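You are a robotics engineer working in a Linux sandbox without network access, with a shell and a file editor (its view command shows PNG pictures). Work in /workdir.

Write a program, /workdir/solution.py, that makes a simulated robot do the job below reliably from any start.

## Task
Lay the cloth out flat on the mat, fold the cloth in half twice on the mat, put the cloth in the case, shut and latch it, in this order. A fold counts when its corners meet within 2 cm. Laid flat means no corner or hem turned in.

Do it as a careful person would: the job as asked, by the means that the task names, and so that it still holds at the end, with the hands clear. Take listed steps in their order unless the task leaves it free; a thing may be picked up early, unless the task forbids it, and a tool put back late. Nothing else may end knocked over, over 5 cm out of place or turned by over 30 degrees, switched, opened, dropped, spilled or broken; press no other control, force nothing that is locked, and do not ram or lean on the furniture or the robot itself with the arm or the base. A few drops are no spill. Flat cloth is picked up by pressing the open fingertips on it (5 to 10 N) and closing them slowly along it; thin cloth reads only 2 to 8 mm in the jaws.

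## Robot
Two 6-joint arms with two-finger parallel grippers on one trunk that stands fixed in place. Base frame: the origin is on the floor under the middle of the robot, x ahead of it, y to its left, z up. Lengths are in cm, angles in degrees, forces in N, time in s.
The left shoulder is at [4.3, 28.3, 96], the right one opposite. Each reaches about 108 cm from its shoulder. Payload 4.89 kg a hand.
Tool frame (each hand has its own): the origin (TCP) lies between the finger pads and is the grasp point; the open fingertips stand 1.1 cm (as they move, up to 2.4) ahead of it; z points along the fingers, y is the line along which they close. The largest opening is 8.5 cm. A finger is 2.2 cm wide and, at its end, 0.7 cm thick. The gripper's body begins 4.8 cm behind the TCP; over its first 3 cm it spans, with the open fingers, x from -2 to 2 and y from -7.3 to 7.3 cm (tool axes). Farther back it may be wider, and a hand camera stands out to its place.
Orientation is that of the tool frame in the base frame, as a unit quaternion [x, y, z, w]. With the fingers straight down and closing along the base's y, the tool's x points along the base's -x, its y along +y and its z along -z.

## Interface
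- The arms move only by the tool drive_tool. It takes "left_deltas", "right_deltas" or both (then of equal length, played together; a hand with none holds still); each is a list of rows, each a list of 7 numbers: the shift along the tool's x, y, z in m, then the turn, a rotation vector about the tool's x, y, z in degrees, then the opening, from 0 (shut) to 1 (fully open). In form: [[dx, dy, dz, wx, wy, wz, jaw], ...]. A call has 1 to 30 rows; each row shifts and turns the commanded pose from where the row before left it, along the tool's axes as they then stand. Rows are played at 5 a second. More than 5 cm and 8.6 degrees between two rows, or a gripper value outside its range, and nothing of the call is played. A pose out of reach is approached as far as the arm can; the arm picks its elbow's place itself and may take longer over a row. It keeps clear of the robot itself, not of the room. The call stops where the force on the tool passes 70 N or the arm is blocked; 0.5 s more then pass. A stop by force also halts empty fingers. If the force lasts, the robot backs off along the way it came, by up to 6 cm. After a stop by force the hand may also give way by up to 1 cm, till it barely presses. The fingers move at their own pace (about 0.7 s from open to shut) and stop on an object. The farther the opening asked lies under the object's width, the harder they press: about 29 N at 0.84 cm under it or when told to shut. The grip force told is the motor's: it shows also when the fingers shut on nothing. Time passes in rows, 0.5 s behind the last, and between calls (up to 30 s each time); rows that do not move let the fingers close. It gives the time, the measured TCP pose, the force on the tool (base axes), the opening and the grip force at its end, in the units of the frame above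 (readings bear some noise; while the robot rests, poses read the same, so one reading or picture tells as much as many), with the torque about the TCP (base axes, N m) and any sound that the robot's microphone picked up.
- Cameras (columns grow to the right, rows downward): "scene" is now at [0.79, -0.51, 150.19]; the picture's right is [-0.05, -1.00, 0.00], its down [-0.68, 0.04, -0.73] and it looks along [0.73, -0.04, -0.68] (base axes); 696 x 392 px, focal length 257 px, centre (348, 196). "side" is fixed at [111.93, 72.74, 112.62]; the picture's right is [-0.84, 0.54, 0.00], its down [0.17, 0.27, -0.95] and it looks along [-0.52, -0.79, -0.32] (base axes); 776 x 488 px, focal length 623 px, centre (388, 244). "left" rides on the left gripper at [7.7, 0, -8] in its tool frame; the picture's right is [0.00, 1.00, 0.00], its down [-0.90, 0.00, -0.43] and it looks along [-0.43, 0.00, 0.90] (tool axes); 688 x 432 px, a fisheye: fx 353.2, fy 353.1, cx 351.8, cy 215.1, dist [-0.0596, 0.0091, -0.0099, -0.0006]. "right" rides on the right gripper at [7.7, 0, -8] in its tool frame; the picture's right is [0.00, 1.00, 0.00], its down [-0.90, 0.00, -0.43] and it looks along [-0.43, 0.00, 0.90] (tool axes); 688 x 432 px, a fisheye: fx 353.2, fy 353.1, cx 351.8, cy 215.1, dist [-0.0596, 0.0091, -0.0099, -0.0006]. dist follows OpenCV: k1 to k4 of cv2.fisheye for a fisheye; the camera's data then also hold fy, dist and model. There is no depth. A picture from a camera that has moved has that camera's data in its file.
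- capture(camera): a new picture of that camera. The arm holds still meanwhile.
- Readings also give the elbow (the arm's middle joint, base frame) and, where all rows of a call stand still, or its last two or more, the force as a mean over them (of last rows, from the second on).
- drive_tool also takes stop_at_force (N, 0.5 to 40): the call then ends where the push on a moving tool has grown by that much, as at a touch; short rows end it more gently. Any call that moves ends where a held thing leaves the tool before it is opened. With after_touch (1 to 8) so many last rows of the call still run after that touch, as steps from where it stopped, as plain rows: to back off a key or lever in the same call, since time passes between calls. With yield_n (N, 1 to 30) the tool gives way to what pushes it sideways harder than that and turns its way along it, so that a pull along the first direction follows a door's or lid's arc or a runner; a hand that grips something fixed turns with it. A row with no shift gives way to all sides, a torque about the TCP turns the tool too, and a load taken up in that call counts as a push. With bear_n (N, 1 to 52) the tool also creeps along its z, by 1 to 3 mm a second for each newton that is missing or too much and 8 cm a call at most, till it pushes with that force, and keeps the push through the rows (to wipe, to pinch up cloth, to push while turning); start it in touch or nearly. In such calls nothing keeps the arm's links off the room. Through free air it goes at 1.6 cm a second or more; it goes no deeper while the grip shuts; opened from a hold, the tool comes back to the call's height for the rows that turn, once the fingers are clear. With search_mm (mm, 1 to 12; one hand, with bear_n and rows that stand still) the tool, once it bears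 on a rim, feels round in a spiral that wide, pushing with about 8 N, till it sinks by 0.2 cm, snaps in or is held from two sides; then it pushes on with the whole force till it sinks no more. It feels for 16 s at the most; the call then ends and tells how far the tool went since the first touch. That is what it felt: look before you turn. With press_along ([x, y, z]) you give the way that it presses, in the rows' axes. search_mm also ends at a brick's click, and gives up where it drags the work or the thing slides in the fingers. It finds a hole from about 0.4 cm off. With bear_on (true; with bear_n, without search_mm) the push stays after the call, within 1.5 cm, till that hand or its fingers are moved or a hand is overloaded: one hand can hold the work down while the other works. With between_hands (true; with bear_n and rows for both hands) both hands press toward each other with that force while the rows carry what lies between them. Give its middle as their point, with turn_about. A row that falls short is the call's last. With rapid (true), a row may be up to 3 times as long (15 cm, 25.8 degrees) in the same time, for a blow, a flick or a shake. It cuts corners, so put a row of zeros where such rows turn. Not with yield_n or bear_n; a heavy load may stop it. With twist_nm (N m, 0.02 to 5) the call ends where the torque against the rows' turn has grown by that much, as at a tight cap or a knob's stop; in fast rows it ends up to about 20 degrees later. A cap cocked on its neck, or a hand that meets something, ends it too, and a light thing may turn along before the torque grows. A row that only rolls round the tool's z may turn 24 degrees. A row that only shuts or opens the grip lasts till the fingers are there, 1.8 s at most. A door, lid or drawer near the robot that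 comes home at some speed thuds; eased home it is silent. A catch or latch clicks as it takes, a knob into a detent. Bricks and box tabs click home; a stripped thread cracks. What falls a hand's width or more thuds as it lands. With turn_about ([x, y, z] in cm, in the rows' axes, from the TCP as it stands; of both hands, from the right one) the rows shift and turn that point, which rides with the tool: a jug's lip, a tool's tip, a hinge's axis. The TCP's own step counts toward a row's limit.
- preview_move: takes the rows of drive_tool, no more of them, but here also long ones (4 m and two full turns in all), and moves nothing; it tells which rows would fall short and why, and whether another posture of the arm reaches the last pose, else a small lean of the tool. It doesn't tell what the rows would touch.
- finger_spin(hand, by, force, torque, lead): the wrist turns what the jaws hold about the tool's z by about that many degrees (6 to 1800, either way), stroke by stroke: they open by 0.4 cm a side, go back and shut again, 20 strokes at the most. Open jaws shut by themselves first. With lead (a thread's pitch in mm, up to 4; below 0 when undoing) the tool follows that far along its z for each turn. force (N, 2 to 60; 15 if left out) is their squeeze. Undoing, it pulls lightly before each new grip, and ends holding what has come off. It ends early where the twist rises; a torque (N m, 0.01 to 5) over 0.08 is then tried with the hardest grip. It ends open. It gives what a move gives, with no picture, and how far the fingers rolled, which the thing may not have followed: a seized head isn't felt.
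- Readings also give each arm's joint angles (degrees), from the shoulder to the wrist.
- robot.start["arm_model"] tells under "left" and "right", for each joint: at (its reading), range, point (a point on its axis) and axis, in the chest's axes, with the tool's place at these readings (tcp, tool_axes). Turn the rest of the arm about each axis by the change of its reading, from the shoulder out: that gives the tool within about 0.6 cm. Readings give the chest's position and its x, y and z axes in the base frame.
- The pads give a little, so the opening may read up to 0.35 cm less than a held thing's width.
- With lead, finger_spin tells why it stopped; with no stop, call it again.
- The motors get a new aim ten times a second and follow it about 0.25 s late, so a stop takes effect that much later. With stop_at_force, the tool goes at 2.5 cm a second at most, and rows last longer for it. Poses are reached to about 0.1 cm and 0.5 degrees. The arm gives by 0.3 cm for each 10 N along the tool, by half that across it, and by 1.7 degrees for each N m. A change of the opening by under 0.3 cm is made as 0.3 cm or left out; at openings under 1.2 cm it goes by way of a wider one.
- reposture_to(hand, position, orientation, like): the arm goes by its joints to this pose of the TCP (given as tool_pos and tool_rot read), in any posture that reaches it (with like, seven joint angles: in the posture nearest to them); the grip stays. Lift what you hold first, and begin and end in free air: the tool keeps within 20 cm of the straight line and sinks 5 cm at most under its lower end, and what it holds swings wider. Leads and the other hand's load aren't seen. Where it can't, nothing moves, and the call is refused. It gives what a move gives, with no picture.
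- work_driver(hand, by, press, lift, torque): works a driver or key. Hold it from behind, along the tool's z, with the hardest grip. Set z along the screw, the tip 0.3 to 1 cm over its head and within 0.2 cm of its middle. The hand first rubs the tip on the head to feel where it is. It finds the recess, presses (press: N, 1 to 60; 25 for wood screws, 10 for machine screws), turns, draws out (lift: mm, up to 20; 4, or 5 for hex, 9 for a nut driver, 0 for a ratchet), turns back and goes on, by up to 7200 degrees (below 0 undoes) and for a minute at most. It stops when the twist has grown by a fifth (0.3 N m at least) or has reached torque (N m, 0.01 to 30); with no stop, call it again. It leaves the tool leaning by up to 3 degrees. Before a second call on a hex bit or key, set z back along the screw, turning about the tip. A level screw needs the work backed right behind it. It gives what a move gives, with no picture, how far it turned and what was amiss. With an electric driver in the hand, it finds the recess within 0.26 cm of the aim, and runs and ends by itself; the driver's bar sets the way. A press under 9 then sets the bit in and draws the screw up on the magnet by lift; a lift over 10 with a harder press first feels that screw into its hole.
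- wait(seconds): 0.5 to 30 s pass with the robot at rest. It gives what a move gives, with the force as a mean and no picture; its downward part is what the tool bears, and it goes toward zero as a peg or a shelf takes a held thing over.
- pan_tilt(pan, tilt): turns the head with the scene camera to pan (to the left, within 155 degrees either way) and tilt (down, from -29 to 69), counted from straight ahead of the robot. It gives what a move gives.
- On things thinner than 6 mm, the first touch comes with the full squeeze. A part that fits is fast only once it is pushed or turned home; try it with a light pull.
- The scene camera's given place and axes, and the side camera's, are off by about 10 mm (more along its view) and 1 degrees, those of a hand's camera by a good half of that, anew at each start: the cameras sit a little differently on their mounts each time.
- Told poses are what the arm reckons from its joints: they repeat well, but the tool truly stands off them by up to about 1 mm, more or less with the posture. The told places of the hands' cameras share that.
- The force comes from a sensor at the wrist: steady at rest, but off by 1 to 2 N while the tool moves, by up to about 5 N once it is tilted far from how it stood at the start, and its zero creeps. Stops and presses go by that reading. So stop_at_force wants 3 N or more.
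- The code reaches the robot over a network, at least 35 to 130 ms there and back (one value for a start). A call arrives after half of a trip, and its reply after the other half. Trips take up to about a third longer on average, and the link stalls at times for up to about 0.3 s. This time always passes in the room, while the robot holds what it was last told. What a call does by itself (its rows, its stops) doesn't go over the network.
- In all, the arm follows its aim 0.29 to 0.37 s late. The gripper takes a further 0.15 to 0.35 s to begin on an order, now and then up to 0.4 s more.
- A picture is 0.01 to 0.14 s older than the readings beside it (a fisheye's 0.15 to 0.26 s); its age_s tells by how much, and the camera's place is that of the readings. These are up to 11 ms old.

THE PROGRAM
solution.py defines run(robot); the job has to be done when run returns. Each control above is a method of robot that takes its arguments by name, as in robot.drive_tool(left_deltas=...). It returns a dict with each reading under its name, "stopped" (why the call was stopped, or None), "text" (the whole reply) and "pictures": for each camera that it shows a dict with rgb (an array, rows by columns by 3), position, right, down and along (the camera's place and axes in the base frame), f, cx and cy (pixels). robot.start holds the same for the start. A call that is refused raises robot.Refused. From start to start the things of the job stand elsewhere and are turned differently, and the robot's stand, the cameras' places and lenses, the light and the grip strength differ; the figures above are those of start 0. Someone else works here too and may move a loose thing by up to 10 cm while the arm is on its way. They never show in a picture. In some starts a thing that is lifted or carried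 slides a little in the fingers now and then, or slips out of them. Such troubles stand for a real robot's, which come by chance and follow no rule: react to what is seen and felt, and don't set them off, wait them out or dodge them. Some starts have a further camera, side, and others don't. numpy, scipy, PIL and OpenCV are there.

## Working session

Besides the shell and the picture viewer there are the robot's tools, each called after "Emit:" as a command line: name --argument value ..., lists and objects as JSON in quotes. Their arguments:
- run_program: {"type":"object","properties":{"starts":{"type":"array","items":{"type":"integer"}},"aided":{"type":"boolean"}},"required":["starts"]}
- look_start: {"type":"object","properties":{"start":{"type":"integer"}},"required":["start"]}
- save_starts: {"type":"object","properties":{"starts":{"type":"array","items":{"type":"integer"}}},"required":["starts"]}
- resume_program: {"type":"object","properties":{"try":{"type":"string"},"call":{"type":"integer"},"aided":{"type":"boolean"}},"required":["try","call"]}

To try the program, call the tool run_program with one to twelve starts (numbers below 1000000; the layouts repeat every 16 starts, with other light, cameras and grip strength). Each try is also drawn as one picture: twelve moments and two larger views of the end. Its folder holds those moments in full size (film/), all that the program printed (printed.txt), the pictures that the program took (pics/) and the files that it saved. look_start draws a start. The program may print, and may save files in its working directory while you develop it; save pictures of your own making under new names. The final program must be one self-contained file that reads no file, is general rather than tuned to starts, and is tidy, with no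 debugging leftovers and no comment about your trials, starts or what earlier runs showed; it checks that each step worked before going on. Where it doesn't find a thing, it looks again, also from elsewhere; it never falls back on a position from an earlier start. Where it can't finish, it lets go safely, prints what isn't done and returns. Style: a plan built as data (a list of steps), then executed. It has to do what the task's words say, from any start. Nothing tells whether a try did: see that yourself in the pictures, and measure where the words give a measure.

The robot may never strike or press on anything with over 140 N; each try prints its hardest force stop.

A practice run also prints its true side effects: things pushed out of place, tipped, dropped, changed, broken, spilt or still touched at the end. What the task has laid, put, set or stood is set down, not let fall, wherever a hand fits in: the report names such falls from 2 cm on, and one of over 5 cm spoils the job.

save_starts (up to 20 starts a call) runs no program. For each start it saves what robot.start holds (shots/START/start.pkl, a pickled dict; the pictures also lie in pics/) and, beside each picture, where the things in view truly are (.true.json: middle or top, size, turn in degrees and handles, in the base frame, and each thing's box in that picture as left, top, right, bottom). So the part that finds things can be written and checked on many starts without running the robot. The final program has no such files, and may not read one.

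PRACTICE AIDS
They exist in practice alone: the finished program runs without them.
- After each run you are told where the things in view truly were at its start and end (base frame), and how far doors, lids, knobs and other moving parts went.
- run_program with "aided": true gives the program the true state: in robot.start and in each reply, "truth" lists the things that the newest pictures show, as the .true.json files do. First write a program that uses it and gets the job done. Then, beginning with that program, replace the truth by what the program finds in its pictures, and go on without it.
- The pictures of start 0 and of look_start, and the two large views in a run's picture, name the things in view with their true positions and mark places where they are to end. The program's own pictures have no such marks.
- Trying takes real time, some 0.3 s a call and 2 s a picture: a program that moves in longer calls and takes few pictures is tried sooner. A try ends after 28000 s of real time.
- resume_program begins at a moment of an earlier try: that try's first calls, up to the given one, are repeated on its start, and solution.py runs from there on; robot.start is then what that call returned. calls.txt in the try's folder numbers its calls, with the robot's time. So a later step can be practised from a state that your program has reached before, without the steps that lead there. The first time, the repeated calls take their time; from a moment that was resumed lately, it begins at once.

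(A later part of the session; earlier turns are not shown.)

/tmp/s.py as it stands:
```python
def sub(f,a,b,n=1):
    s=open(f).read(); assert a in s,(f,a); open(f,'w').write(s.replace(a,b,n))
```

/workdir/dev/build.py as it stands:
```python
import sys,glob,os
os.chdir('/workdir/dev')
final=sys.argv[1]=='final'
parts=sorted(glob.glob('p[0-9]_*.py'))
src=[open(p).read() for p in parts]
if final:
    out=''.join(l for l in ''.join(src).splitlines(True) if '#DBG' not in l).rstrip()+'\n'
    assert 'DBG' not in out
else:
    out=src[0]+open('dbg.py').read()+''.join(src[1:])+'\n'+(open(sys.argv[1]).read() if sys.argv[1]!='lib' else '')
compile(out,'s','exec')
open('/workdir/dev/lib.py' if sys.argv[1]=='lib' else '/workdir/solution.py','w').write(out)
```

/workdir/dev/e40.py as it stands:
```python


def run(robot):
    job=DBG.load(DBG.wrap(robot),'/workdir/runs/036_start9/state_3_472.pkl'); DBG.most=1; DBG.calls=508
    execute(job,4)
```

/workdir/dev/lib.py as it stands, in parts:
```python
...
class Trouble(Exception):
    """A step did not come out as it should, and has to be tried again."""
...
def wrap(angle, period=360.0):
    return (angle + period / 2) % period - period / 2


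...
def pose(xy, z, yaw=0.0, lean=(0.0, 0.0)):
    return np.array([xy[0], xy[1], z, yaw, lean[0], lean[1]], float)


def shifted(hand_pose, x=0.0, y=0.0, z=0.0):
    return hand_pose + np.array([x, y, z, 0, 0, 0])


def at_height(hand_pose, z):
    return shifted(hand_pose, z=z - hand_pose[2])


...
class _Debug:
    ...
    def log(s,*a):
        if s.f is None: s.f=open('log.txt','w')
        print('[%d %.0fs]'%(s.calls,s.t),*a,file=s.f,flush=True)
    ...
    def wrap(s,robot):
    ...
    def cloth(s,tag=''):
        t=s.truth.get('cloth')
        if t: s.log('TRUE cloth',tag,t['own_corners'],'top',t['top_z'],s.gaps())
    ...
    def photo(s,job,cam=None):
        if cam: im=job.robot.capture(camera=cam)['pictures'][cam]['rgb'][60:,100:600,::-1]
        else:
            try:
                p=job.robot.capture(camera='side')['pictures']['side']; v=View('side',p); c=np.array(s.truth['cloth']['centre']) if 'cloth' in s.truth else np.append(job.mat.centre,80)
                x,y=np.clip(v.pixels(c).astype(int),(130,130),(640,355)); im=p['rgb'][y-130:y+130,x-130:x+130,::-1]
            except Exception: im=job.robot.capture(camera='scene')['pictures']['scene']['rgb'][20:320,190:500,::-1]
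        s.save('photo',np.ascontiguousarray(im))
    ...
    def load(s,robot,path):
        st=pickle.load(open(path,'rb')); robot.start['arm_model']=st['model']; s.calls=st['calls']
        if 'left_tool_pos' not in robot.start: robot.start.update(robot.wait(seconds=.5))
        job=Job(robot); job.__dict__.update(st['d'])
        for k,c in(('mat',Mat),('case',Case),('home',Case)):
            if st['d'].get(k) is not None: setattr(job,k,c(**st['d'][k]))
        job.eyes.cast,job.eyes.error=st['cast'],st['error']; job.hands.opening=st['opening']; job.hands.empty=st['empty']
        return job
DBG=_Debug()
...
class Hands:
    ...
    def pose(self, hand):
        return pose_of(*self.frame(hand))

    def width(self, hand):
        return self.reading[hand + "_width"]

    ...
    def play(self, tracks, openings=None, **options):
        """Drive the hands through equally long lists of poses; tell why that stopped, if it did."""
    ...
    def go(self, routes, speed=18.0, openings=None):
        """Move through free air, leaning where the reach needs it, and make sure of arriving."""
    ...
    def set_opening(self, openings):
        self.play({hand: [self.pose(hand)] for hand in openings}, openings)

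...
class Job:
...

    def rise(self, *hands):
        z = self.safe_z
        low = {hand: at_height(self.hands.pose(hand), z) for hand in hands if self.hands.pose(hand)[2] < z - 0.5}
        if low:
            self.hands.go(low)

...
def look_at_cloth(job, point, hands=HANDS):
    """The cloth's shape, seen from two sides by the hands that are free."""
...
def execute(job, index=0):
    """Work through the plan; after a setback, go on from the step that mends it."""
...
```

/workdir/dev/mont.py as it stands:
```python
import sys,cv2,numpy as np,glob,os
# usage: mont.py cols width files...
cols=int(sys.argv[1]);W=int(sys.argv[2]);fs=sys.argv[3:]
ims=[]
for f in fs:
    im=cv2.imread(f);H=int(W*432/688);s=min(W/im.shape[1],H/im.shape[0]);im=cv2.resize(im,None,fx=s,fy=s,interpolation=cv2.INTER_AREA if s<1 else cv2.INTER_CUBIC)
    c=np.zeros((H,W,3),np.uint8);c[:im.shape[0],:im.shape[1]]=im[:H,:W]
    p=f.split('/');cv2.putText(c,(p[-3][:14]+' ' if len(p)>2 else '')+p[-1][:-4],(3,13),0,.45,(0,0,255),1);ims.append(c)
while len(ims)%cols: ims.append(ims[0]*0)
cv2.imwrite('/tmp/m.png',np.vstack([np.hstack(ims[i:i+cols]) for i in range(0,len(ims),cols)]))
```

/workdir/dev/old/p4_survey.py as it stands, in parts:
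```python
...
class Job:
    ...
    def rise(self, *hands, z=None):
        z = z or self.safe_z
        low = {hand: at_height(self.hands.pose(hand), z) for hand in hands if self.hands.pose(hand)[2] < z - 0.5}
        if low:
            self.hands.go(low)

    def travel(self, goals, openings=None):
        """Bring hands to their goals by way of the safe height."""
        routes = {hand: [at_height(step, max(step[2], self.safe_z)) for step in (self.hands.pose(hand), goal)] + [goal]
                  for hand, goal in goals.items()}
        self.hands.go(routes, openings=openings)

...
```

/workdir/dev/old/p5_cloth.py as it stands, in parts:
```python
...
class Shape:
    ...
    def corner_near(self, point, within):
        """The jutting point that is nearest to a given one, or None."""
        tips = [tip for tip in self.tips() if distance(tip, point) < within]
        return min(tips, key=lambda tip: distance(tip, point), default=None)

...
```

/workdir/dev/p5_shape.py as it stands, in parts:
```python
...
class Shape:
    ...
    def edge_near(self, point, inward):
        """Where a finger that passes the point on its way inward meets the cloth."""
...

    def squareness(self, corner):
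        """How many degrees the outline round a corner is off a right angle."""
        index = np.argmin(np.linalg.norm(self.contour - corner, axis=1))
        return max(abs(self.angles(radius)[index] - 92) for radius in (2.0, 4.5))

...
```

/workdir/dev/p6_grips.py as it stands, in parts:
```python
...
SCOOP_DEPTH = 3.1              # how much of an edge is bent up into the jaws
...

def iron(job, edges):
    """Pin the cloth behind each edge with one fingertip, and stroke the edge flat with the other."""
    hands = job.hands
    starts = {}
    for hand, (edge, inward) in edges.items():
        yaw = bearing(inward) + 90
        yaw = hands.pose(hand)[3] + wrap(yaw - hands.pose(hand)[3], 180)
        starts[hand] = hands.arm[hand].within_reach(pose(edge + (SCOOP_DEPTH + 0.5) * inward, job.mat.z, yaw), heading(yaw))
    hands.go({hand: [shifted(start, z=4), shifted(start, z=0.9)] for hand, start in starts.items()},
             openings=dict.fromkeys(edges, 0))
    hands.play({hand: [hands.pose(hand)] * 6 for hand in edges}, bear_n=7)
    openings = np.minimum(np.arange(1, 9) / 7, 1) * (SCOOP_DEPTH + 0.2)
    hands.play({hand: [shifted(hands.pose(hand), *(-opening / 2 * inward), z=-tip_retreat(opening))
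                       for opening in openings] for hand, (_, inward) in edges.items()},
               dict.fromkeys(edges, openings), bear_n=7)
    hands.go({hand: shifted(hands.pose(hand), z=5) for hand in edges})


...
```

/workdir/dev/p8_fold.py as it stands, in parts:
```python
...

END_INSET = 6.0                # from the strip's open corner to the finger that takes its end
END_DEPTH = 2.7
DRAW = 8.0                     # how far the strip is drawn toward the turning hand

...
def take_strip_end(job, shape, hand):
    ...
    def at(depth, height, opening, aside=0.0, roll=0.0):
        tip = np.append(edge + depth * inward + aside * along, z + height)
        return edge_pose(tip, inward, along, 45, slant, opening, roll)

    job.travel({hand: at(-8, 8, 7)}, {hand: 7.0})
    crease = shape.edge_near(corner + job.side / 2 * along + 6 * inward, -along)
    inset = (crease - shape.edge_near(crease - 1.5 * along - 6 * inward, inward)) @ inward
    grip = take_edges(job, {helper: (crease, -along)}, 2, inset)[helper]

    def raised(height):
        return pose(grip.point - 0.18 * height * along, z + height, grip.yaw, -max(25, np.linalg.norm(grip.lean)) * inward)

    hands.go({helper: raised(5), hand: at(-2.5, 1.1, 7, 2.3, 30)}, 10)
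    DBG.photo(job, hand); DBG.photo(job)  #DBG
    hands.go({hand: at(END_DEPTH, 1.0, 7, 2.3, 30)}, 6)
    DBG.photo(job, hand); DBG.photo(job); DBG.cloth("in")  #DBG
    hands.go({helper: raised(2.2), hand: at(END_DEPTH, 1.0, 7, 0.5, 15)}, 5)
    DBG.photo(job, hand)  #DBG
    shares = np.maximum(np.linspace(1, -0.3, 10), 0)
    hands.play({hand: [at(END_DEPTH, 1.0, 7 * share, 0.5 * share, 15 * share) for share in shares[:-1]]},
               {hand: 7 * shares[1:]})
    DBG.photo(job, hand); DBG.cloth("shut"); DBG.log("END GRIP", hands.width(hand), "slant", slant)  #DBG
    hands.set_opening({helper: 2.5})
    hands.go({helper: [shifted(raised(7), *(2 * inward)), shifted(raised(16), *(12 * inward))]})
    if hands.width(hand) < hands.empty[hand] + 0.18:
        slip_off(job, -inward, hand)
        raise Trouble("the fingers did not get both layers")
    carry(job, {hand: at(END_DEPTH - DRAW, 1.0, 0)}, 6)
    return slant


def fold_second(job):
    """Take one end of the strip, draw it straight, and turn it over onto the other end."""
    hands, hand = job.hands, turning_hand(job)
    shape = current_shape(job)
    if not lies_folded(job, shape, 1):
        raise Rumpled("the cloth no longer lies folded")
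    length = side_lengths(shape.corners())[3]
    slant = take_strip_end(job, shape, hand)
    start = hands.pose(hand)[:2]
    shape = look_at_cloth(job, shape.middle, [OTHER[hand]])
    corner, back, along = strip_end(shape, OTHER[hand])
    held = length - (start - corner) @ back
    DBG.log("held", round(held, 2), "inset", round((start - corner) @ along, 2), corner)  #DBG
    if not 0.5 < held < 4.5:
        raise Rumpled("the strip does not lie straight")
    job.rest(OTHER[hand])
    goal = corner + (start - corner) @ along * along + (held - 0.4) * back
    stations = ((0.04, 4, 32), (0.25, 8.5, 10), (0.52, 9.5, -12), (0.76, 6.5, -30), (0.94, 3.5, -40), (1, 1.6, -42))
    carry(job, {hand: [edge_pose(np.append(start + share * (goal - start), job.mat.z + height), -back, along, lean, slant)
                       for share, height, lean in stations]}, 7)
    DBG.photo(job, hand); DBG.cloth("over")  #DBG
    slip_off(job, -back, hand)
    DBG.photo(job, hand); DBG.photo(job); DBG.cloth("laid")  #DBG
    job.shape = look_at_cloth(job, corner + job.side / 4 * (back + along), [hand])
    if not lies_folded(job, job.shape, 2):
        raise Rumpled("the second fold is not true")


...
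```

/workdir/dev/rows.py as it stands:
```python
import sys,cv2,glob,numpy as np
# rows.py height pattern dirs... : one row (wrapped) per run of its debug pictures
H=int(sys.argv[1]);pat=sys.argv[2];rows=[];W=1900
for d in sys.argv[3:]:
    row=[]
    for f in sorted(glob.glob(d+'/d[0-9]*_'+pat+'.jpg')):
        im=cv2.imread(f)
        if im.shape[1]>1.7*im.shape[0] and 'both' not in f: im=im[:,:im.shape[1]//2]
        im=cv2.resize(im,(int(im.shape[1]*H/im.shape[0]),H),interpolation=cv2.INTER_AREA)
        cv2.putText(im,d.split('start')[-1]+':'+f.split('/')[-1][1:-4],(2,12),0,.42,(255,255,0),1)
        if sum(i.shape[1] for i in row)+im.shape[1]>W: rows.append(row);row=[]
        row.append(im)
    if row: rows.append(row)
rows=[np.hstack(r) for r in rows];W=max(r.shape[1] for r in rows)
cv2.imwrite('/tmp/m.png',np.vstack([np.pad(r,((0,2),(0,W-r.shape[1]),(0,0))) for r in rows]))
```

View /tmp/m.png

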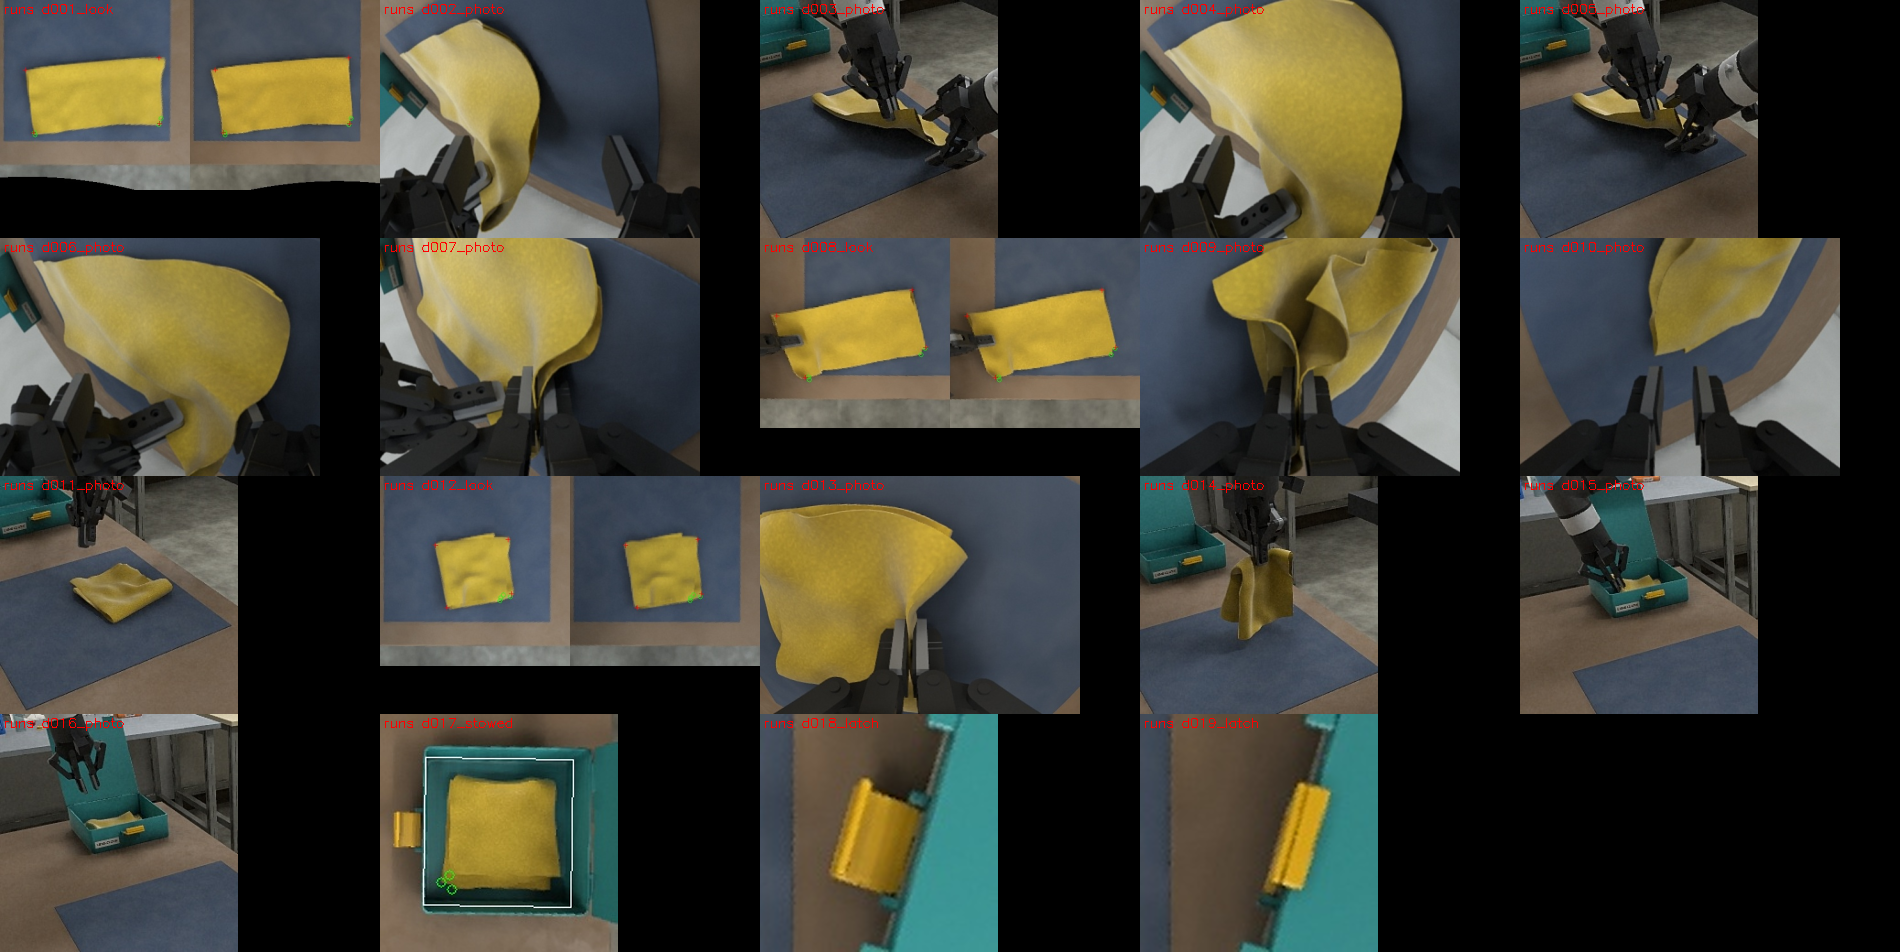

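```bash
cd /workdir/dev; cat > /tmp/ed.py <<'E'
exec(open('/tmp/s.py').read())
f='/workdir/dev/p8_fold.py'
s=open(f).read()
a=s.index('    hands.go({helper: raised(5)'); b=s.index('    if hands.width(hand) < hands.empty[hand] + 0.18')
s=s[:a]+'''    entry = 8.3 - END_INSET
    hands.go({helper: raised(5), hand: at(-2.5, 1.1, 7, entry, 30)}, 10)
    hands.go({hand: at(END_DEPTH, 1.0, 7, entry, 30)}, 6)
    DBG.photo(job, hand); DBG.cloth("in")  #DBG
    hands.go({hand: [at(END_DEPTH, 0.9, 7, entry / 2, 25), at(END_DEPTH, 0.8, 7, 0, 10)], helper: [raised(5), raised(4)]}, 5)
    DBG.photo(job, hand); DBG.cloth("slid")  #DBG
    shares = np.maximum(np.linspace(1, -0.3, 10), 0)
    hands.play({hand: [at(END_DEPTH, 0.8, 7 * share, 0, 10 * share) for share in shares[:-1]]}, {hand: 7 * shares[1:]})
    DBG.photo(job, hand); DBG.cloth("shut"); DBG.log("END GRIP", hands.width(hand), "slant", slant)  #DBG
    hands.go({helper: raised(1.3)}, 6)
    hands.set_opening({helper: 2.5})
    hands.go({helper: [shifted(raised(7), *(2 * inward)), shifted(raised(16), *(12 * inward))]})
'''+s[b:]
s=s.replace('END_INSET = 6.0','END_INSET = 3.0').replace('DRAW = 8.0','DRAW = 2.0').replace('hands.empty[hand] + 0.18','hands.empty[hand] + 0.14')
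a=s.index('    held = length - (start - corner) @ back'); b=s.index('    if not 0.5 < held')
s=s[:a]+'''    corner = shape.corner_near(corner, back, along)
    held = length - (start - corner) @ back
    inset = (start - shape.edge_near(start - 3 * back - END_INSET * along, along)) @ along
    DBG.log("held", round(held, 2), "inset", round(inset, 2), corner, length)  #DBG
'''+s[b:]
s=s.replace('goal = corner + (start - corner) @ along * along + (held - 0.4) * back','goal = corner + inset * along + held * back')
open(f,'w').write(s)
sub('/workdir/dev/p5_shape.py','''    def squareness''','''    def corner_near(self, point, *ways):
        """A corner near the point, from where the outline begins along two ways that lead into the cloth."""
        offsets = self.contour[np.linalg.norm(self.contour - point, axis=1) < 5] - point
        if not len(offsets):
            raise Trouble("the cloth is no longer where it was")
        return point + sum(np.percentile(offsets @ way, 10) * way for way in ways)

    def squareness''')
E
python3 /tmp/ed.py; sed -i 's/DBG.calls=508/DBG.calls=508; DBG.stop_at=5/' e40.py; python3 build.py e40.py
```

```text
(no output)
```

Emit:
resume_program --try "047_start9" --call 508 --aided true

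```text
start 9: the program ran to its end; ended at 965 s after 43 calls; force stops 0; side effects: none; picture: runs/066_start9/film.png
truly, at the start (base frame, cm): cloth middle [74.1, 30.3, 75.8], its own corners [[79.9, 36.4, 74.1], [78.1, 28.0, 74.1], [64.4, 23.9, 74.1], [77.8, 30.4, 77.0]], 24% lying open; mat top [81.0, 0.0, 74.2], turned -90.0 degrees; case top [87.2, -32.0, 74.4], turned 165.0 degrees; case lid middle [83.7, -44.7, 88.7], turned to 112.0 degrees (shut 0.0, open 112.0); case middle [87.3, -31.6, 76.9], turned 165.0 degrees; case latch middle [90.2, -21.1, 78.4], turned to 75.0 degrees (shut 0.0, open 75.0)
truly, at the end (base frame, cm): cloth middle [73.1, -7.1, 74.8], its own corners [[69.0, -13.7, 74.3], [67.4, -12.6, 74.3], [67.9, -15.3, 74.3], [67.0, -13.4, 74.3]], 27% lying open; mat top [81.0, 0.0, 74.2], turned -90.0 degrees; case top [76.0, -45.0, 74.4], turned 180.0 degrees; case latch middle [76.0, -33.7, 78.4], turned to 75.0 degrees (shut 0.0, open 75.0); case middle [76.0, -44.5, 76.9], turned 180.0 degrees; case lid middle [76.0, -58.2, 88.7], turned to 112.0 degrees (shut 0.0, open 112.0)
truly, parts that move: case lid turns from 0 (shut) to 112 (open) degrees: 112 at the start, 112 to 112 on the way, 112 at the end; case latch turns from 0 (shut) to 75 (open) degrees: 75 at the start, 75 to 75 on the way, 75 at the end
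Setback in 'fold the cloth again': the left hand did not get through (fell short).
While letting go: the left hand did not get through (fell short).
```

```bash
cd /workdir; cut -c1-230 runs/066_start9/log.txt | grep -v "  view\|saved\|drive"; python3 dev/mont.py 4 450 runs/066_start9/d0*.jpg
```

```text
[508 0s] STEP fold the cloth again
[516 901s] TRUE cloth look [[68.3, -15.7, 74.3], [67.0, -15.2, 74.6], [64.9, 10.8, 75.3], [65.3, 11.0, 75.1]] top 76.1 d01,12,23,30,02,13=[ 1.4 26.1  0.5 26.9 26.7 26.3] open 0.50
[516 901s] area 389
[516 901s] folded? 1 [ 0.4   1.7   0.19 -0.1 ] gaps [0.04 0.51 0.6  0.34] out 0.75
[520 912s]   edge right [79.6  6.4] [-0.72  0.98]
[522 917s]   landed [(np.float64(0.02), [-0.28, 0.21, 0.01])]
[524 921s] GRIP [('right', 2, 3.8, array([75.8,  7. ]), 0.2, True)]
[527 926s] TRUE cloth in [[68.8, -15.7, 74.3], [67.6, -15.3, 74.6], [65.2, 11.4, 75.3], [65.3, 11.0, 75.0]] top 82.9 d01,12,23,30,02,13=[ 1.3 26.8  0.5 26.9 27.4 26.4] open 0.44
[529 928s] TRUE cloth slid [[68.8, -15.7, 74.3], [67.7, -15.3, 74.7], [63.6, 9.3, 76.2], [64.0, 10.0, 75.1]] top 82.0 d01,12,23,30,02,13=[ 1.2 25.   1.4 26.2 25.6 25.6] open 0.44
[531 931s] TRUE cloth shut [[68.9, -15.5, 74.3], [67.5, -14.6, 74.7], [63.7, 9.2, 77.6], [63.9, 8.5, 76.2]] top 82.0 d01,12,23,30,02,13=[ 1.7 24.3  1.6 24.6 25.5 23.4] open 0.45
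[531 931s] END GRIP 0.2 slant 22
[541 946s] TRUE cloth look [[68.9, -13.7, 74.3], [67.3, -12.4, 74.7], [63.1, 11.4, 77.3], [63.4, 10.8, 76.1]] top 78.0 d01,12,23,30,02,13=[ 2.1 24.3  1.4 25.2 25.9 23.6] open 0.49
[541 946s] area 375
[541 946s] held 2.22 inset 3.76 [ 67.48 -13.88] 26.896303166409957
[544 956s] TRUE cloth over [[68.9, -13.7, 74.3], [67.4, -12.6, 74.3], [67.4, -14.5, 76.3], [66.9, -13.1, 75.5]] top 78.6 d01,12,23,30,02,13=[1.9 2.8 1.7 2.4 2.6 1.4] open 0.25
[548 960s] TRUE cloth laid [[69.0, -13.7, 74.3], [67.4, -12.6, 74.3], [67.9, -15.3, 74.3], [67.0, -13.4, 74.3]] top 77.1 d01,12,23,30,02,13=[1.9 2.7 2.1 2.  1.9 0.9] open 0.27
[549 963s] TROUBLE the left hand did not get through (fell short)
```

View /tmp/m.png

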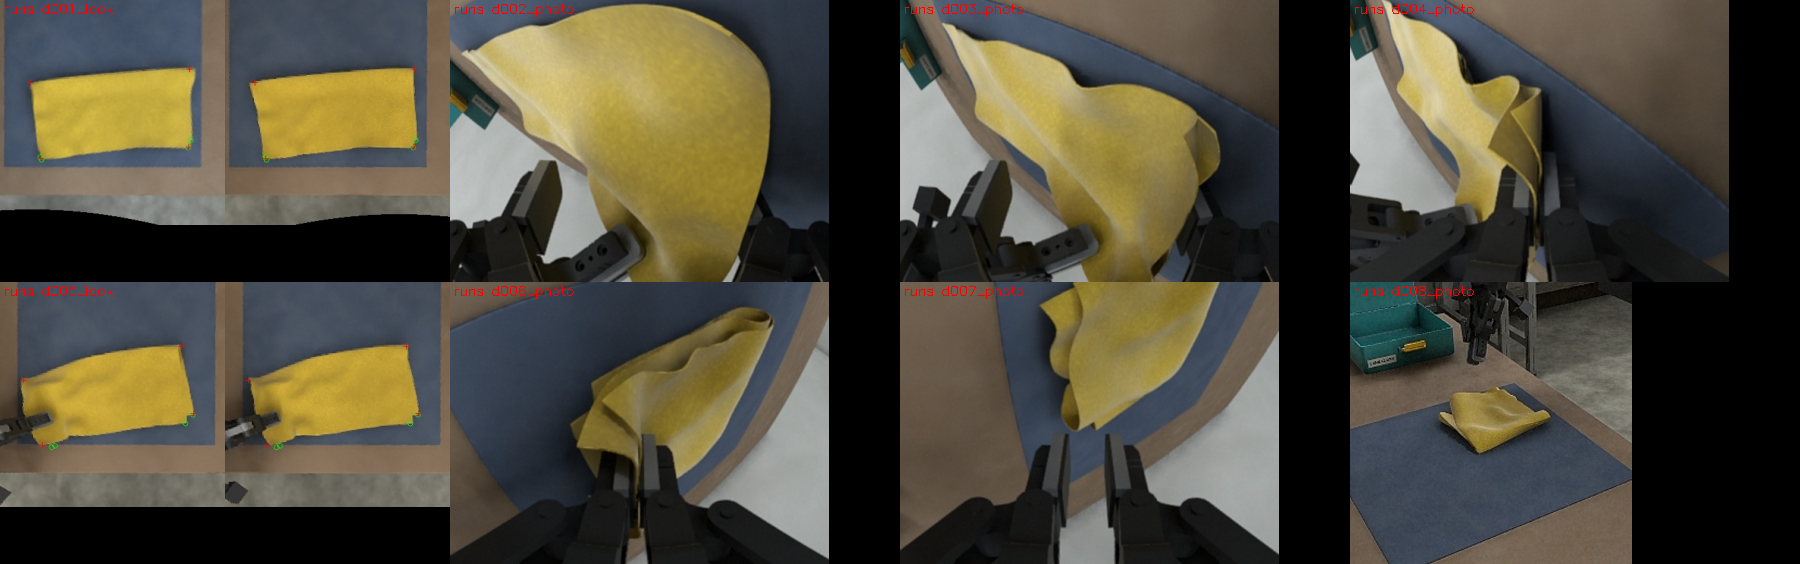

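```bash
cd /workdir/dev; cat > /tmp/ed.py <<'E'
exec(open('/tmp/s.py').read())
f='/workdir/dev/p8_fold.py'
s=open(f).read()
a=s.index('    entry = 8.3 - END_INSET'); b=s.index('    if hands.width(hand) < hands.empty[hand] + 0.14')
s=s[:a]+'''    entry = 8.0 - END_INSET
    hands.go({helper: raised(5), hand: at(-2.5, 1.1, 7, entry, 30)}, 10)
    hands.go({hand: at(END_DEPTH, 1.0, 7, entry, 30)}, 6)
    DBG.cloth("in")  #DBG
    hands.go({hand: at(END_DEPTH + RISE / 4, 0.8 + RISE, 7, 0, 10), helper: raised(1.5 + RISE)}, 5)
    DBG.photo(job, hand); DBG.cloth("slid")  #DBG
    shares = np.maximum(np.linspace(1, -0.3, 10), 0)
    hands.play({hand: [at(END_DEPTH + RISE / 4, 0.8 + RISE, 7 * share, 0, 10 * share) for share in shares[:-1]]}, {hand: 7 * shares[1:]})
    DBG.photo(job, hand); DBG.cloth("shut"); DBG.log("END GRIP", hands.width(hand), "slant", slant)  #DBG
    hands.set_opening({helper: 2.5})
    hands.go({helper: [shifted(raised(7), *(2 * inward)), shifted(raised(16), *(12 * inward))]})
'''+s[b:]
s=s.replace('DRAW = 2.0','RISE = 0\nDRAW = 6.0').replace('END_INSET = 3.0','END_INSET = 6.5')
s=s.replace('''    job.shape = look_at_cloth(job, corner + job.side / 4 * (back + along), [hand])''','''    iron(job, {hand: (corner + 1.8 * along, back)}, 7.0)
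    job.shape = look_at_cloth(job, corner + job.side / 4 * (back + along), [hand])''')
s=s.replace('goal = corner + inset * along + held * back','goal = corner + inset * along + (held + 0.4) * back')
open(f,'w').write(s)
f='/workdir/dev/p6_grips.py'
sub(f,'def iron(job, edges):','def iron(job, edges, length=SCOOP_DEPTH + 0.4):')
sub(f,'(SCOOP_DEPTH + 0.5) * inward','length * inward')
sub(f,'* (SCOOP_DEPTH + 0.2)','* (length - 0.3)')
sub(f,'''        yaw = hands.pose(hand)[3] + wrap(yaw - hands.pose(hand)[3], 180)''','''        yaw = hands.pose(hand)[3] + wrap(yaw - hands.pose(hand)[3], 180)''')
f='/workdir/dev/p4_survey.py'
sub(f,'''        low = {hand: at_height(self.hands.pose(hand), z) for hand in hands if self.hands.pose(hand)[2] < z - 0.5}''','''        low = {hand: self.raised(self.hands.pose(hand)) for hand in hands if self.hands.pose(hand)[2] < z - 0.5}''')
sub(f,'''    def rise(self, *hands):''','''    def raised(self, hand_pose):
        """The upright pose at the safe height over a lower one."""
        return hand_pose if hand_pose[2] >= self.safe_z else pose(hand_pose, self.safe_z, hand_pose[3])

    def rise(self, *hands):''')
sub(f,'''        routes = {hand: [at_height(step, max(step[2], self.safe_z)) for step in (self.hands.pose(hand), goal)] + [goal]
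                  for hand, goal in goals.items()}''','''        routes = {hand: [self.raised(self.hands.pose(hand)), self.raised(goal), goal] for hand, goal in goals.items()}''')
E
python3 /tmp/ed.py; cat > e40.py <<'E'

def pick():
    for i in range(99):
        try: os.close(os.open('/tmp/lock%d'%i,os.O_CREAT|os.O_EXCL)); return i
        except FileExistsError: pass
def run(robot):
    global RISE,END_INSET
    RISE,END_INSET=[(0,7),(2,7),(2,5.5)][pick()]
    job=DBG.load(DBG.wrap(robot),'/workdir/runs/036_start9/state_3_472.pkl'); DBG.most=1; DBG.calls=508; DBG.stop_at=5
    execute(job,4)
E
rm -f /tmp/lock*; python3 build.py e40.py; tail -4 ../runs/066_start9/log.txt | cut -c1-330
```

```text
[549 963s]   drive  l [ 71.6 -16.3  87.9  -2.7  31.2  31.9] w8.53 F[ 0.7 -0.3  1.5] | r [ 51.8 -35.9 109.3  -0.3  -0.3  -0.1] w8.53 F[-0.8  0.7  0.2]  ['left hand out of reach, approached as far as the arm can: row 4 (row 4: the arm would meet the other arm; short by 3.5 cm and 1.0 degrees)']
[549 963s] TROUBLE the left hand did not get through (fell short)
[550 964s]   drive  l [ 71.6 -16.3  87.9  -2.7  31.2  31.9] w8.53 F[ 0.6 -0.3  1.4] | r [ 51.8 -35.9 109.3  -0.3  -0.3  -0.1] w8.53 F[-0.5  0.9  0.2]  
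[551 964s]   drive  l [ 71.6 -16.3  87.9  -2.7  31.2  31.9] w8.53 F[ 0.6 -0.3  1.2] | r [ 51.8 -35.9 109.3  -0.3  -0.3  -0.1] w8.53 F[-0.5  1.1  0.4]  ['left hand out of reach, approached as far as the arm can: row 1 (row 1: the arm would meet the other arm; short by 1.0 cm and 0.0 degrees)']
```

Emit:
resume_program --try "047_start9" --call 508 --aided true

```text
start 9: the program ran to its end; ended at 975 s after 48 calls; force stops 0; side effects: none; picture: runs/067_start9/film.png
truly, at the start (base frame, cm): cloth middle [74.1, 30.3, 75.8], its own corners [[79.9, 36.4, 74.1], [78.1, 28.0, 74.1], [64.4, 23.9, 74.1], [77.8, 30.4, 77.0]], 24% lying open; mat top [81.0, 0.0, 74.2], turned -90.0 degrees; case top [87.2, -32.0, 74.4], turned 165.0 degrees; case lid middle [83.7, -44.7, 88.7], turned to 112.0 degrees (shut 0.0, open 112.0); case middle [87.3, -31.6, 76.9], turned 165.0 degrees; case latch middle [90.2, -21.1, 78.4], turned to 75.0 degrees (shut 0.0, open 75.0)
truly, at the end (base frame, cm): cloth middle [73.6, -2.6, 74.7], its own corners [[69.3, -9.6, 74.3], [68.1, -9.2, 74.4], [70.6, -10.1, 74.6], [67.8, -8.3, 74.4]], 26% lying open; mat top [81.0, 0.0, 74.2], turned -90.0 degrees; case top [76.0, -45.0, 74.4], turned 180.0 degrees; case lid middle [76.0, -58.2, 88.7], turned to 112.0 degrees (shut 0.0, open 112.0); case latch middle [76.0, -33.7, 78.4], turned to 75.0 degrees (shut 0.0, open 75.0); case middle [76.0, -44.5, 76.9], turned 180.0 degrees
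truly, parts that move: case lid turns from 0 (shut) to 112 (open) degrees: 112 at the start, 112 to 112 on the way, 112 at the end; case latch turns from 0 (shut) to 75 (open) degrees: 75 at the start, 75 to 75 on the way, 75 at the end
```

Emit:
resume_program --try "047_start9" --call 508 --aided true

```text
start 9: the program ran to its end; ended at 973 s after 48 calls; force stops 0; side effects: none; picture: runs/068_start9/film.png
truly, at the start (base frame, cm): cloth middle [74.1, 30.3, 75.8], its own corners [[79.9, 36.4, 74.1], [78.1, 28.0, 74.1], [64.4, 23.9, 74.1], [77.8, 30.4, 77.0]], 24% lying open; mat top [81.0, 0.0, 74.2], turned -90.0 degrees; case top [87.2, -32.0, 74.4], turned 165.0 degrees; case lid middle [83.7, -44.7, 88.7], turned to 112.0 degrees (shut 0.0, open 112.0); case middle [87.3, -31.6, 76.9], turned 165.0 degrees; case latch middle [90.2, -21.1, 78.4], turned to 75.0 degrees (shut 0.0, open 75.0)
truly, at the end (base frame, cm): cloth middle [74.0, -2.8, 74.6], its own corners [[69.6, -9.3, 74.3], [68.6, -8.8, 74.7], [71.7, -10.5, 74.3], [69.1, -10.0, 74.3]], 27% lying open; mat top [81.0, 0.0, 74.2], turned -90.0 degrees; case top [76.0, -45.0, 74.4], turned 180.0 degrees; case lid middle [76.0, -58.2, 88.7], turned to 112.0 degrees (shut 0.0, open 112.0); case latch middle [76.0, -33.7, 78.4], turned to 75.0 degrees (shut 0.0, open 75.0); case middle [76.0, -44.5, 76.9], turned 180.0 degrees
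truly, parts that move: case lid turns from 0 (shut) to 112 (open) degrees: 112 at the start, 112 to 112 on the way, 112 at the end; case latch turns from 0 (shut) to 75 (open) degrees: 75 at the start, 75 to 75 on the way, 75 at the end
```

Emit:
resume_program --try "047_start9" --call 508 --aided true

```text
start 9: the program ran to its end; ended at 973 s after 48 calls; force stops 0; side effects: none; picture: runs/069_start9/film.png
truly, at the start (base frame, cm): cloth middle [74.1, 30.3, 75.8], its own corners [[79.9, 36.4, 74.1], [78.1, 28.0, 74.1], [64.4, 23.9, 74.1], [77.8, 30.4, 77.0]], 24% lying open; mat top [81.0, 0.0, 74.2], turned -90.0 degrees; case top [87.2, -32.0, 74.4], turned 165.0 degrees; case lid middle [83.7, -44.7, 88.7], turned to 112.0 degrees (shut 0.0, open 112.0); case middle [87.3, -31.6, 76.9], turned 165.0 degrees; case latch middle [90.2, -21.1, 78.4], turned to 75.0 degrees (shut 0.0, open 75.0)
truly, at the end (base frame, cm): cloth middle [74.4, -3.5, 74.7], its own corners [[70.2, -10.3, 74.3], [69.3, -10.2, 74.5], [69.3, -11.7, 74.3], [69.1, -9.2, 74.7]], 27% lying open; mat top [81.0, 0.0, 74.2], turned -90.0 degrees; case top [76.0, -45.0, 74.4], turned 180.0 degrees; case lid middle [76.0, -58.2, 88.7], turned to 112.0 degrees (shut 0.0, open 112.0); case latch middle [76.0, -33.7, 78.4], turned to 75.0 degrees (shut 0.0, open 75.0); case middle [76.0, -44.5, 76.9], turned 180.0 degrees
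truly, parts that move: case lid turns from 0 (shut) to 112 (open) degrees: 112 at the start, 112 to 112 on the way, 112 at the end; case latch turns from 0 (shut) to 75 (open) degrees: 75 at the start, 75 to 75 on the way, 75 at the end
```

```bash
cd /workdir; for r in 067 068 069; do echo; cut -c1-200 runs/${r}_start9/log.txt | grep -v "  view\|saved\|drive" | tail -n +8; done; python3 dev/rows.py 240 'd00[2-9]*' runs/06[789]_start9
```

```text
[526 925s] TRUE cloth in [[68.7, -15.7, 74.3], [67.5, -15.3, 74.6], [65.4, 11.2, 75.6], [65.5, 11.0, 75.3]] top 82.6 d01,12,23,30,02,13=[ 1.3 26.6  0.4 26.9 27.1 26.4] open 0.44
[528 927s] TRUE cloth slid [[68.7, -15.7, 74.3], [67.6, -15.3, 74.6], [65.3, 11.3, 75.5], [65.4, 11.0, 75.2]] top 79.7 d01,12,23,30,02,13=[ 1.2 26.7  0.4 26.9 27.2 26.4] open 0.45
[530 930s] TRUE cloth shut [[68.8, -15.5, 74.3], [67.6, -15.0, 74.7], [63.8, 11.3, 75.8], [64.9, 11.2, 74.7]] top 79.4 d01,12,23,30,02,13=[ 1.4 26.6  1.6 27.  27.3 26.3] open 0.47
[530 930s] END GRIP 0.24 slant 20
[539 944s] TRUE cloth look [[69.3, -9.7, 74.3], [67.9, -8.8, 74.7], [62.8, 17.1, 75.9], [63.8, 16.8, 74.8]] top 78.2 d01,12,23,30,02,13=[ 1.7 26.4  1.5 27.1 27.6 25.9] open 0.49
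[539 944s] area 389
[539 944s] held 2.56 inset 8.51 [ 68.35 -10.08] 26.88358251510773
[542 955s] TRUE cloth over [[69.3, -9.6, 74.3], [68.0, -8.8, 74.8], [72.3, -7.9, 74.6], [68.8, -6.3, 74.8]] top 78.5 d01,12,23,30,02,13=[1.6 4.4 3.9 3.4 3.5 2.6] open 0.25
[546 958s] TRUE cloth laid [[69.3, -9.6, 74.3], [68.1, -9.1, 74.8], [71.9, -8.6, 74.5], [68.6, -6.5, 74.5]] top 76.8 d01,12,23,30,02,13=[1.4 3.8 3.9 3.2 2.8 2.7] open 0.26
[556 974s] TRUE cloth look [[69.3, -9.6, 74.3], [68.1, -9.2, 74.4], [70.6, -10.1, 74.6], [67.8, -8.3, 74.4]] top 76.4 d01,12,23,30,02,13=[1.3 2.7 3.3 2.  1.4 0.9] open 0.26
[556 974s] area 199
[556 974s] folded? 2 [0.47 0.82 0.7  0.35] gaps [0.55 0.11 1.45 0.91] out 0.43
[556 974s] STEP put the cloth in the case

[526 924s] TRUE cloth in [[68.8, -15.7, 74.3], [67.6, -15.3, 74.6], [65.3, 11.4, 75.3], [65.3, 11.1, 75.0]] top 82.9 d01,12,23,30,02,13=[ 1.3 26.8  0.4 27.  27.3 26.5] open 0.44
[528 926s] TRUE cloth slid [[68.8, -15.7, 74.3], [67.6, -15.3, 74.6], [65.2, 11.4, 75.3], [65.2, 11.0, 75.0]] top 82.0 d01,12,23,30,02,13=[ 1.3 26.8  0.5 27.  27.4 26.4] open 0.44
[530 929s] TRUE cloth shut [[69.0, -15.2, 74.3], [67.6, -14.0, 74.7], [64.6, 10.9, 77.7], [65.3, 11.1, 76.3]] top 81.3 d01,12,23,30,02,13=[ 1.9 25.3  1.6 26.6 26.7 25.3] open 0.44
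[530 929s] END GRIP 0.2 slant 20
[539 942s] TRUE cloth look [[69.6, -9.3, 74.3], [68.2, -8.0, 74.7], [63.7, 16.9, 76.5], [63.8, 16.6, 75.1]] top 78.1 d01,12,23,30,02,13=[ 2.  25.4  1.4 26.6 26.9 25. ] open 0.48
[539 942s] area 369
[539 942s] held 2.83 inset 7.66 [68.58 -9.6 ] 26.896303166409957
[542 952s] TRUE cloth over [[69.6, -9.3, 74.3], [68.2, -8.1, 74.7], [71.2, -9.2, 74.4], [68.7, -7.1, 74.7]] top 78.7 d01,12,23,30,02,13=[1.9 3.2 3.3 2.4 1.6 1.1] open 0.24
[546 956s] TRUE cloth laid [[69.6, -9.3, 74.3], [68.5, -8.7, 74.4], [70.9, -9.9, 74.3], [68.8, -7.6, 74.5]] top 77.2 d01,12,23,30,02,13=[1.3 2.7 3.1 1.9 1.4 1.1] open 0.25
[556 972s] TRUE cloth look [[69.6, -9.3, 74.3], [68.6, -8.8, 74.7], [71.7, -10.5, 74.3], [69.1, -10.0, 74.3]] top 75.9 d01,12,23,30,02,13=[1.2 3.6 2.6 0.9 2.4 1.4] open 0.27
[556 972s] area 203
[556 972s] folded? 2 [0.09 1.53 0.8  0.29] gaps [0.23 0.31 1.26 0.95] out 0.4
[556 972s] STEP put the cloth in the case

[526 924s] TRUE cloth in [[68.7, -15.7, 74.3], [67.5, -15.3, 74.6], [65.2, 11.3, 75.5], [65.4, 11.0, 75.2]] top 82.8 d01,12,23,30,02,13=[ 1.3 26.7  0.5 26.9 27.3 26.4] open 0.44
[528 926s] TRUE cloth slid [[68.7, -15.7, 74.3], [67.6, -15.3, 74.6], [65.0, 11.3, 75.2], [65.2, 11.0, 74.9]] top 81.8 d01,12,23,30,02,13=[ 1.2 26.7  0.5 26.9 27.3 26.4] open 0.44
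[530 929s] TRUE cloth shut [[68.8, -15.7, 74.3], [67.6, -15.3, 74.6], [64.1, 11.0, 75.3], [65.3, 10.9, 75.2]] top 81.7 d01,12,23,30,02,13=[ 1.3 26.5  1.2 26.8 27.1 26.3] open 0.44
[530 929s] END GRIP 0.2 slant 18
[539 942s] TRUE cloth look [[70.2, -10.3, 74.3], [68.9, -9.5, 74.7], [62.4, 14.7, 75.7], [62.8, 14.3, 74.7]] top 78.5 d01,12,23,30,02,13=[ 1.6 25.1  1.1 25.7 26.2 24.6] open 0.49
[539 942s] area 389
[539 942s] held 1.89 inset 7.24 [ 69.32 -10.72] 26.917384069505893
[542 952s] TRUE cloth over [[70.2, -10.3, 74.3], [69.0, -9.6, 74.6], [70.0, -10.0, 74.3], [69.9, -6.8, 74.6]] top 79.3 d01,12,23,30,02,13=[1.4 1.1 3.2 3.5 0.4 2.9] open 0.24
[546 956s] TRUE cloth laid [[70.2, -10.3, 74.3], [69.2, -10.1, 74.5], [70.0, -10.2, 74.3], [69.9, -7.4, 74.7]] top 77.0 d01,12,23,30,02,13=[1.  0.8 2.8 2.9 0.2 2.8] open 0.26
[556 972s] TRUE cloth look [[70.2, -10.3, 74.3], [69.3, -10.2, 74.5], [69.3, -11.7, 74.3], [69.1, -9.2, 74.7]] top 76.3 d01,12,23,30,02,13=[0.9 1.5 2.5 1.6 1.7 1. ] open 0.27
[556 972s] area 201
[556 972s] folded? 2 [ 0.28  1.89  0.79 -0.51] gaps [0.23 0.25 1.27 0.02] out 0.34
[556 972s] STEP put the cloth in the caseTraceback (most recent call last):
  File "/workdir/dev/rows.py", line 14, in <module>
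    rows=[np.hstack(r) for r in rows];W=max(r.shape[1] for r in rows)
                                        ~~~^^^^^^^^^^^^^^^^^^^^^^^^^^
ValueError: max() iterable argument is empty
```

View /tmp/m.png

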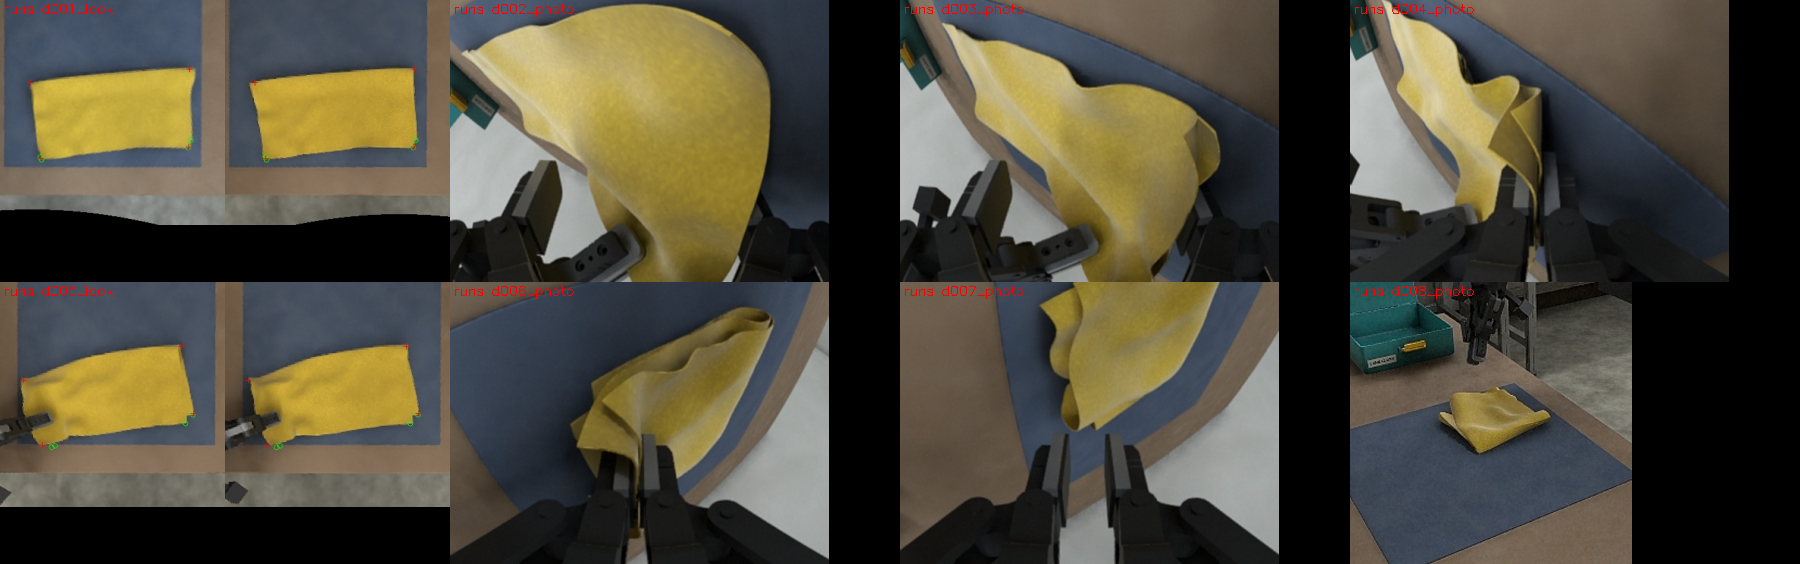

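```bash
cd /workdir; cat dev/rows.py; ls runs/067_start9; python3 dev/mont.py 7 280 runs/06[789]_start9/d00[2-8]*
```

```text
import sys,cv2,glob,numpy as np
# rows.py height pattern dirs... : one row (wrapped) per run of its debug pictures
H=int(sys.argv[1]);pat=sys.argv[2];rows=[];W=1900
for d in sys.argv[3:]:
    row=[]
    for f in sorted(glob.glob(d+'/d[0-9]*_'+pat+'.jpg')):
        im=cv2.imread(f)
        if im.shape[1]>1.7*im.shape[0] and 'both' not in f: im=im[:,:im.shape[1]//2]
        im=cv2.resize(im,(int(im.shape[1]*H/im.shape[0]),H),interpolation=cv2.INTER_AREA)
        cv2.putText(im,d.split('start')[-1]+':'+f.split('/')[-1][1:-4],(2,12),0,.42,(255,255,0),1)
        if sum(i.shape[1] for i in row)+im.shape[1]>W: rows.append(row);row=[]
        row.append(im)
    if row: rows.append(row)
rows=[np.hstack(r) for r in rows];W=max(r.shape[1] for r in rows)
cv2.imwrite('/tmp/m.png',np.vstack([np.pad(r,((0,2),(0,W-r.shape[1]),(0,0))) for r in rows]))
calls.txt
d001_look.jpg
d002_photo.jpg
d003_photo.jpg
d004_look.jpg
d005_photo.jpg
d006_photo.jpg
d007_photo.jpg
d008_look.jpg
film
film.png
log.txt
pics
printed.txt
solution.py
state_4_508.pkl
state_5_556.pkl
```

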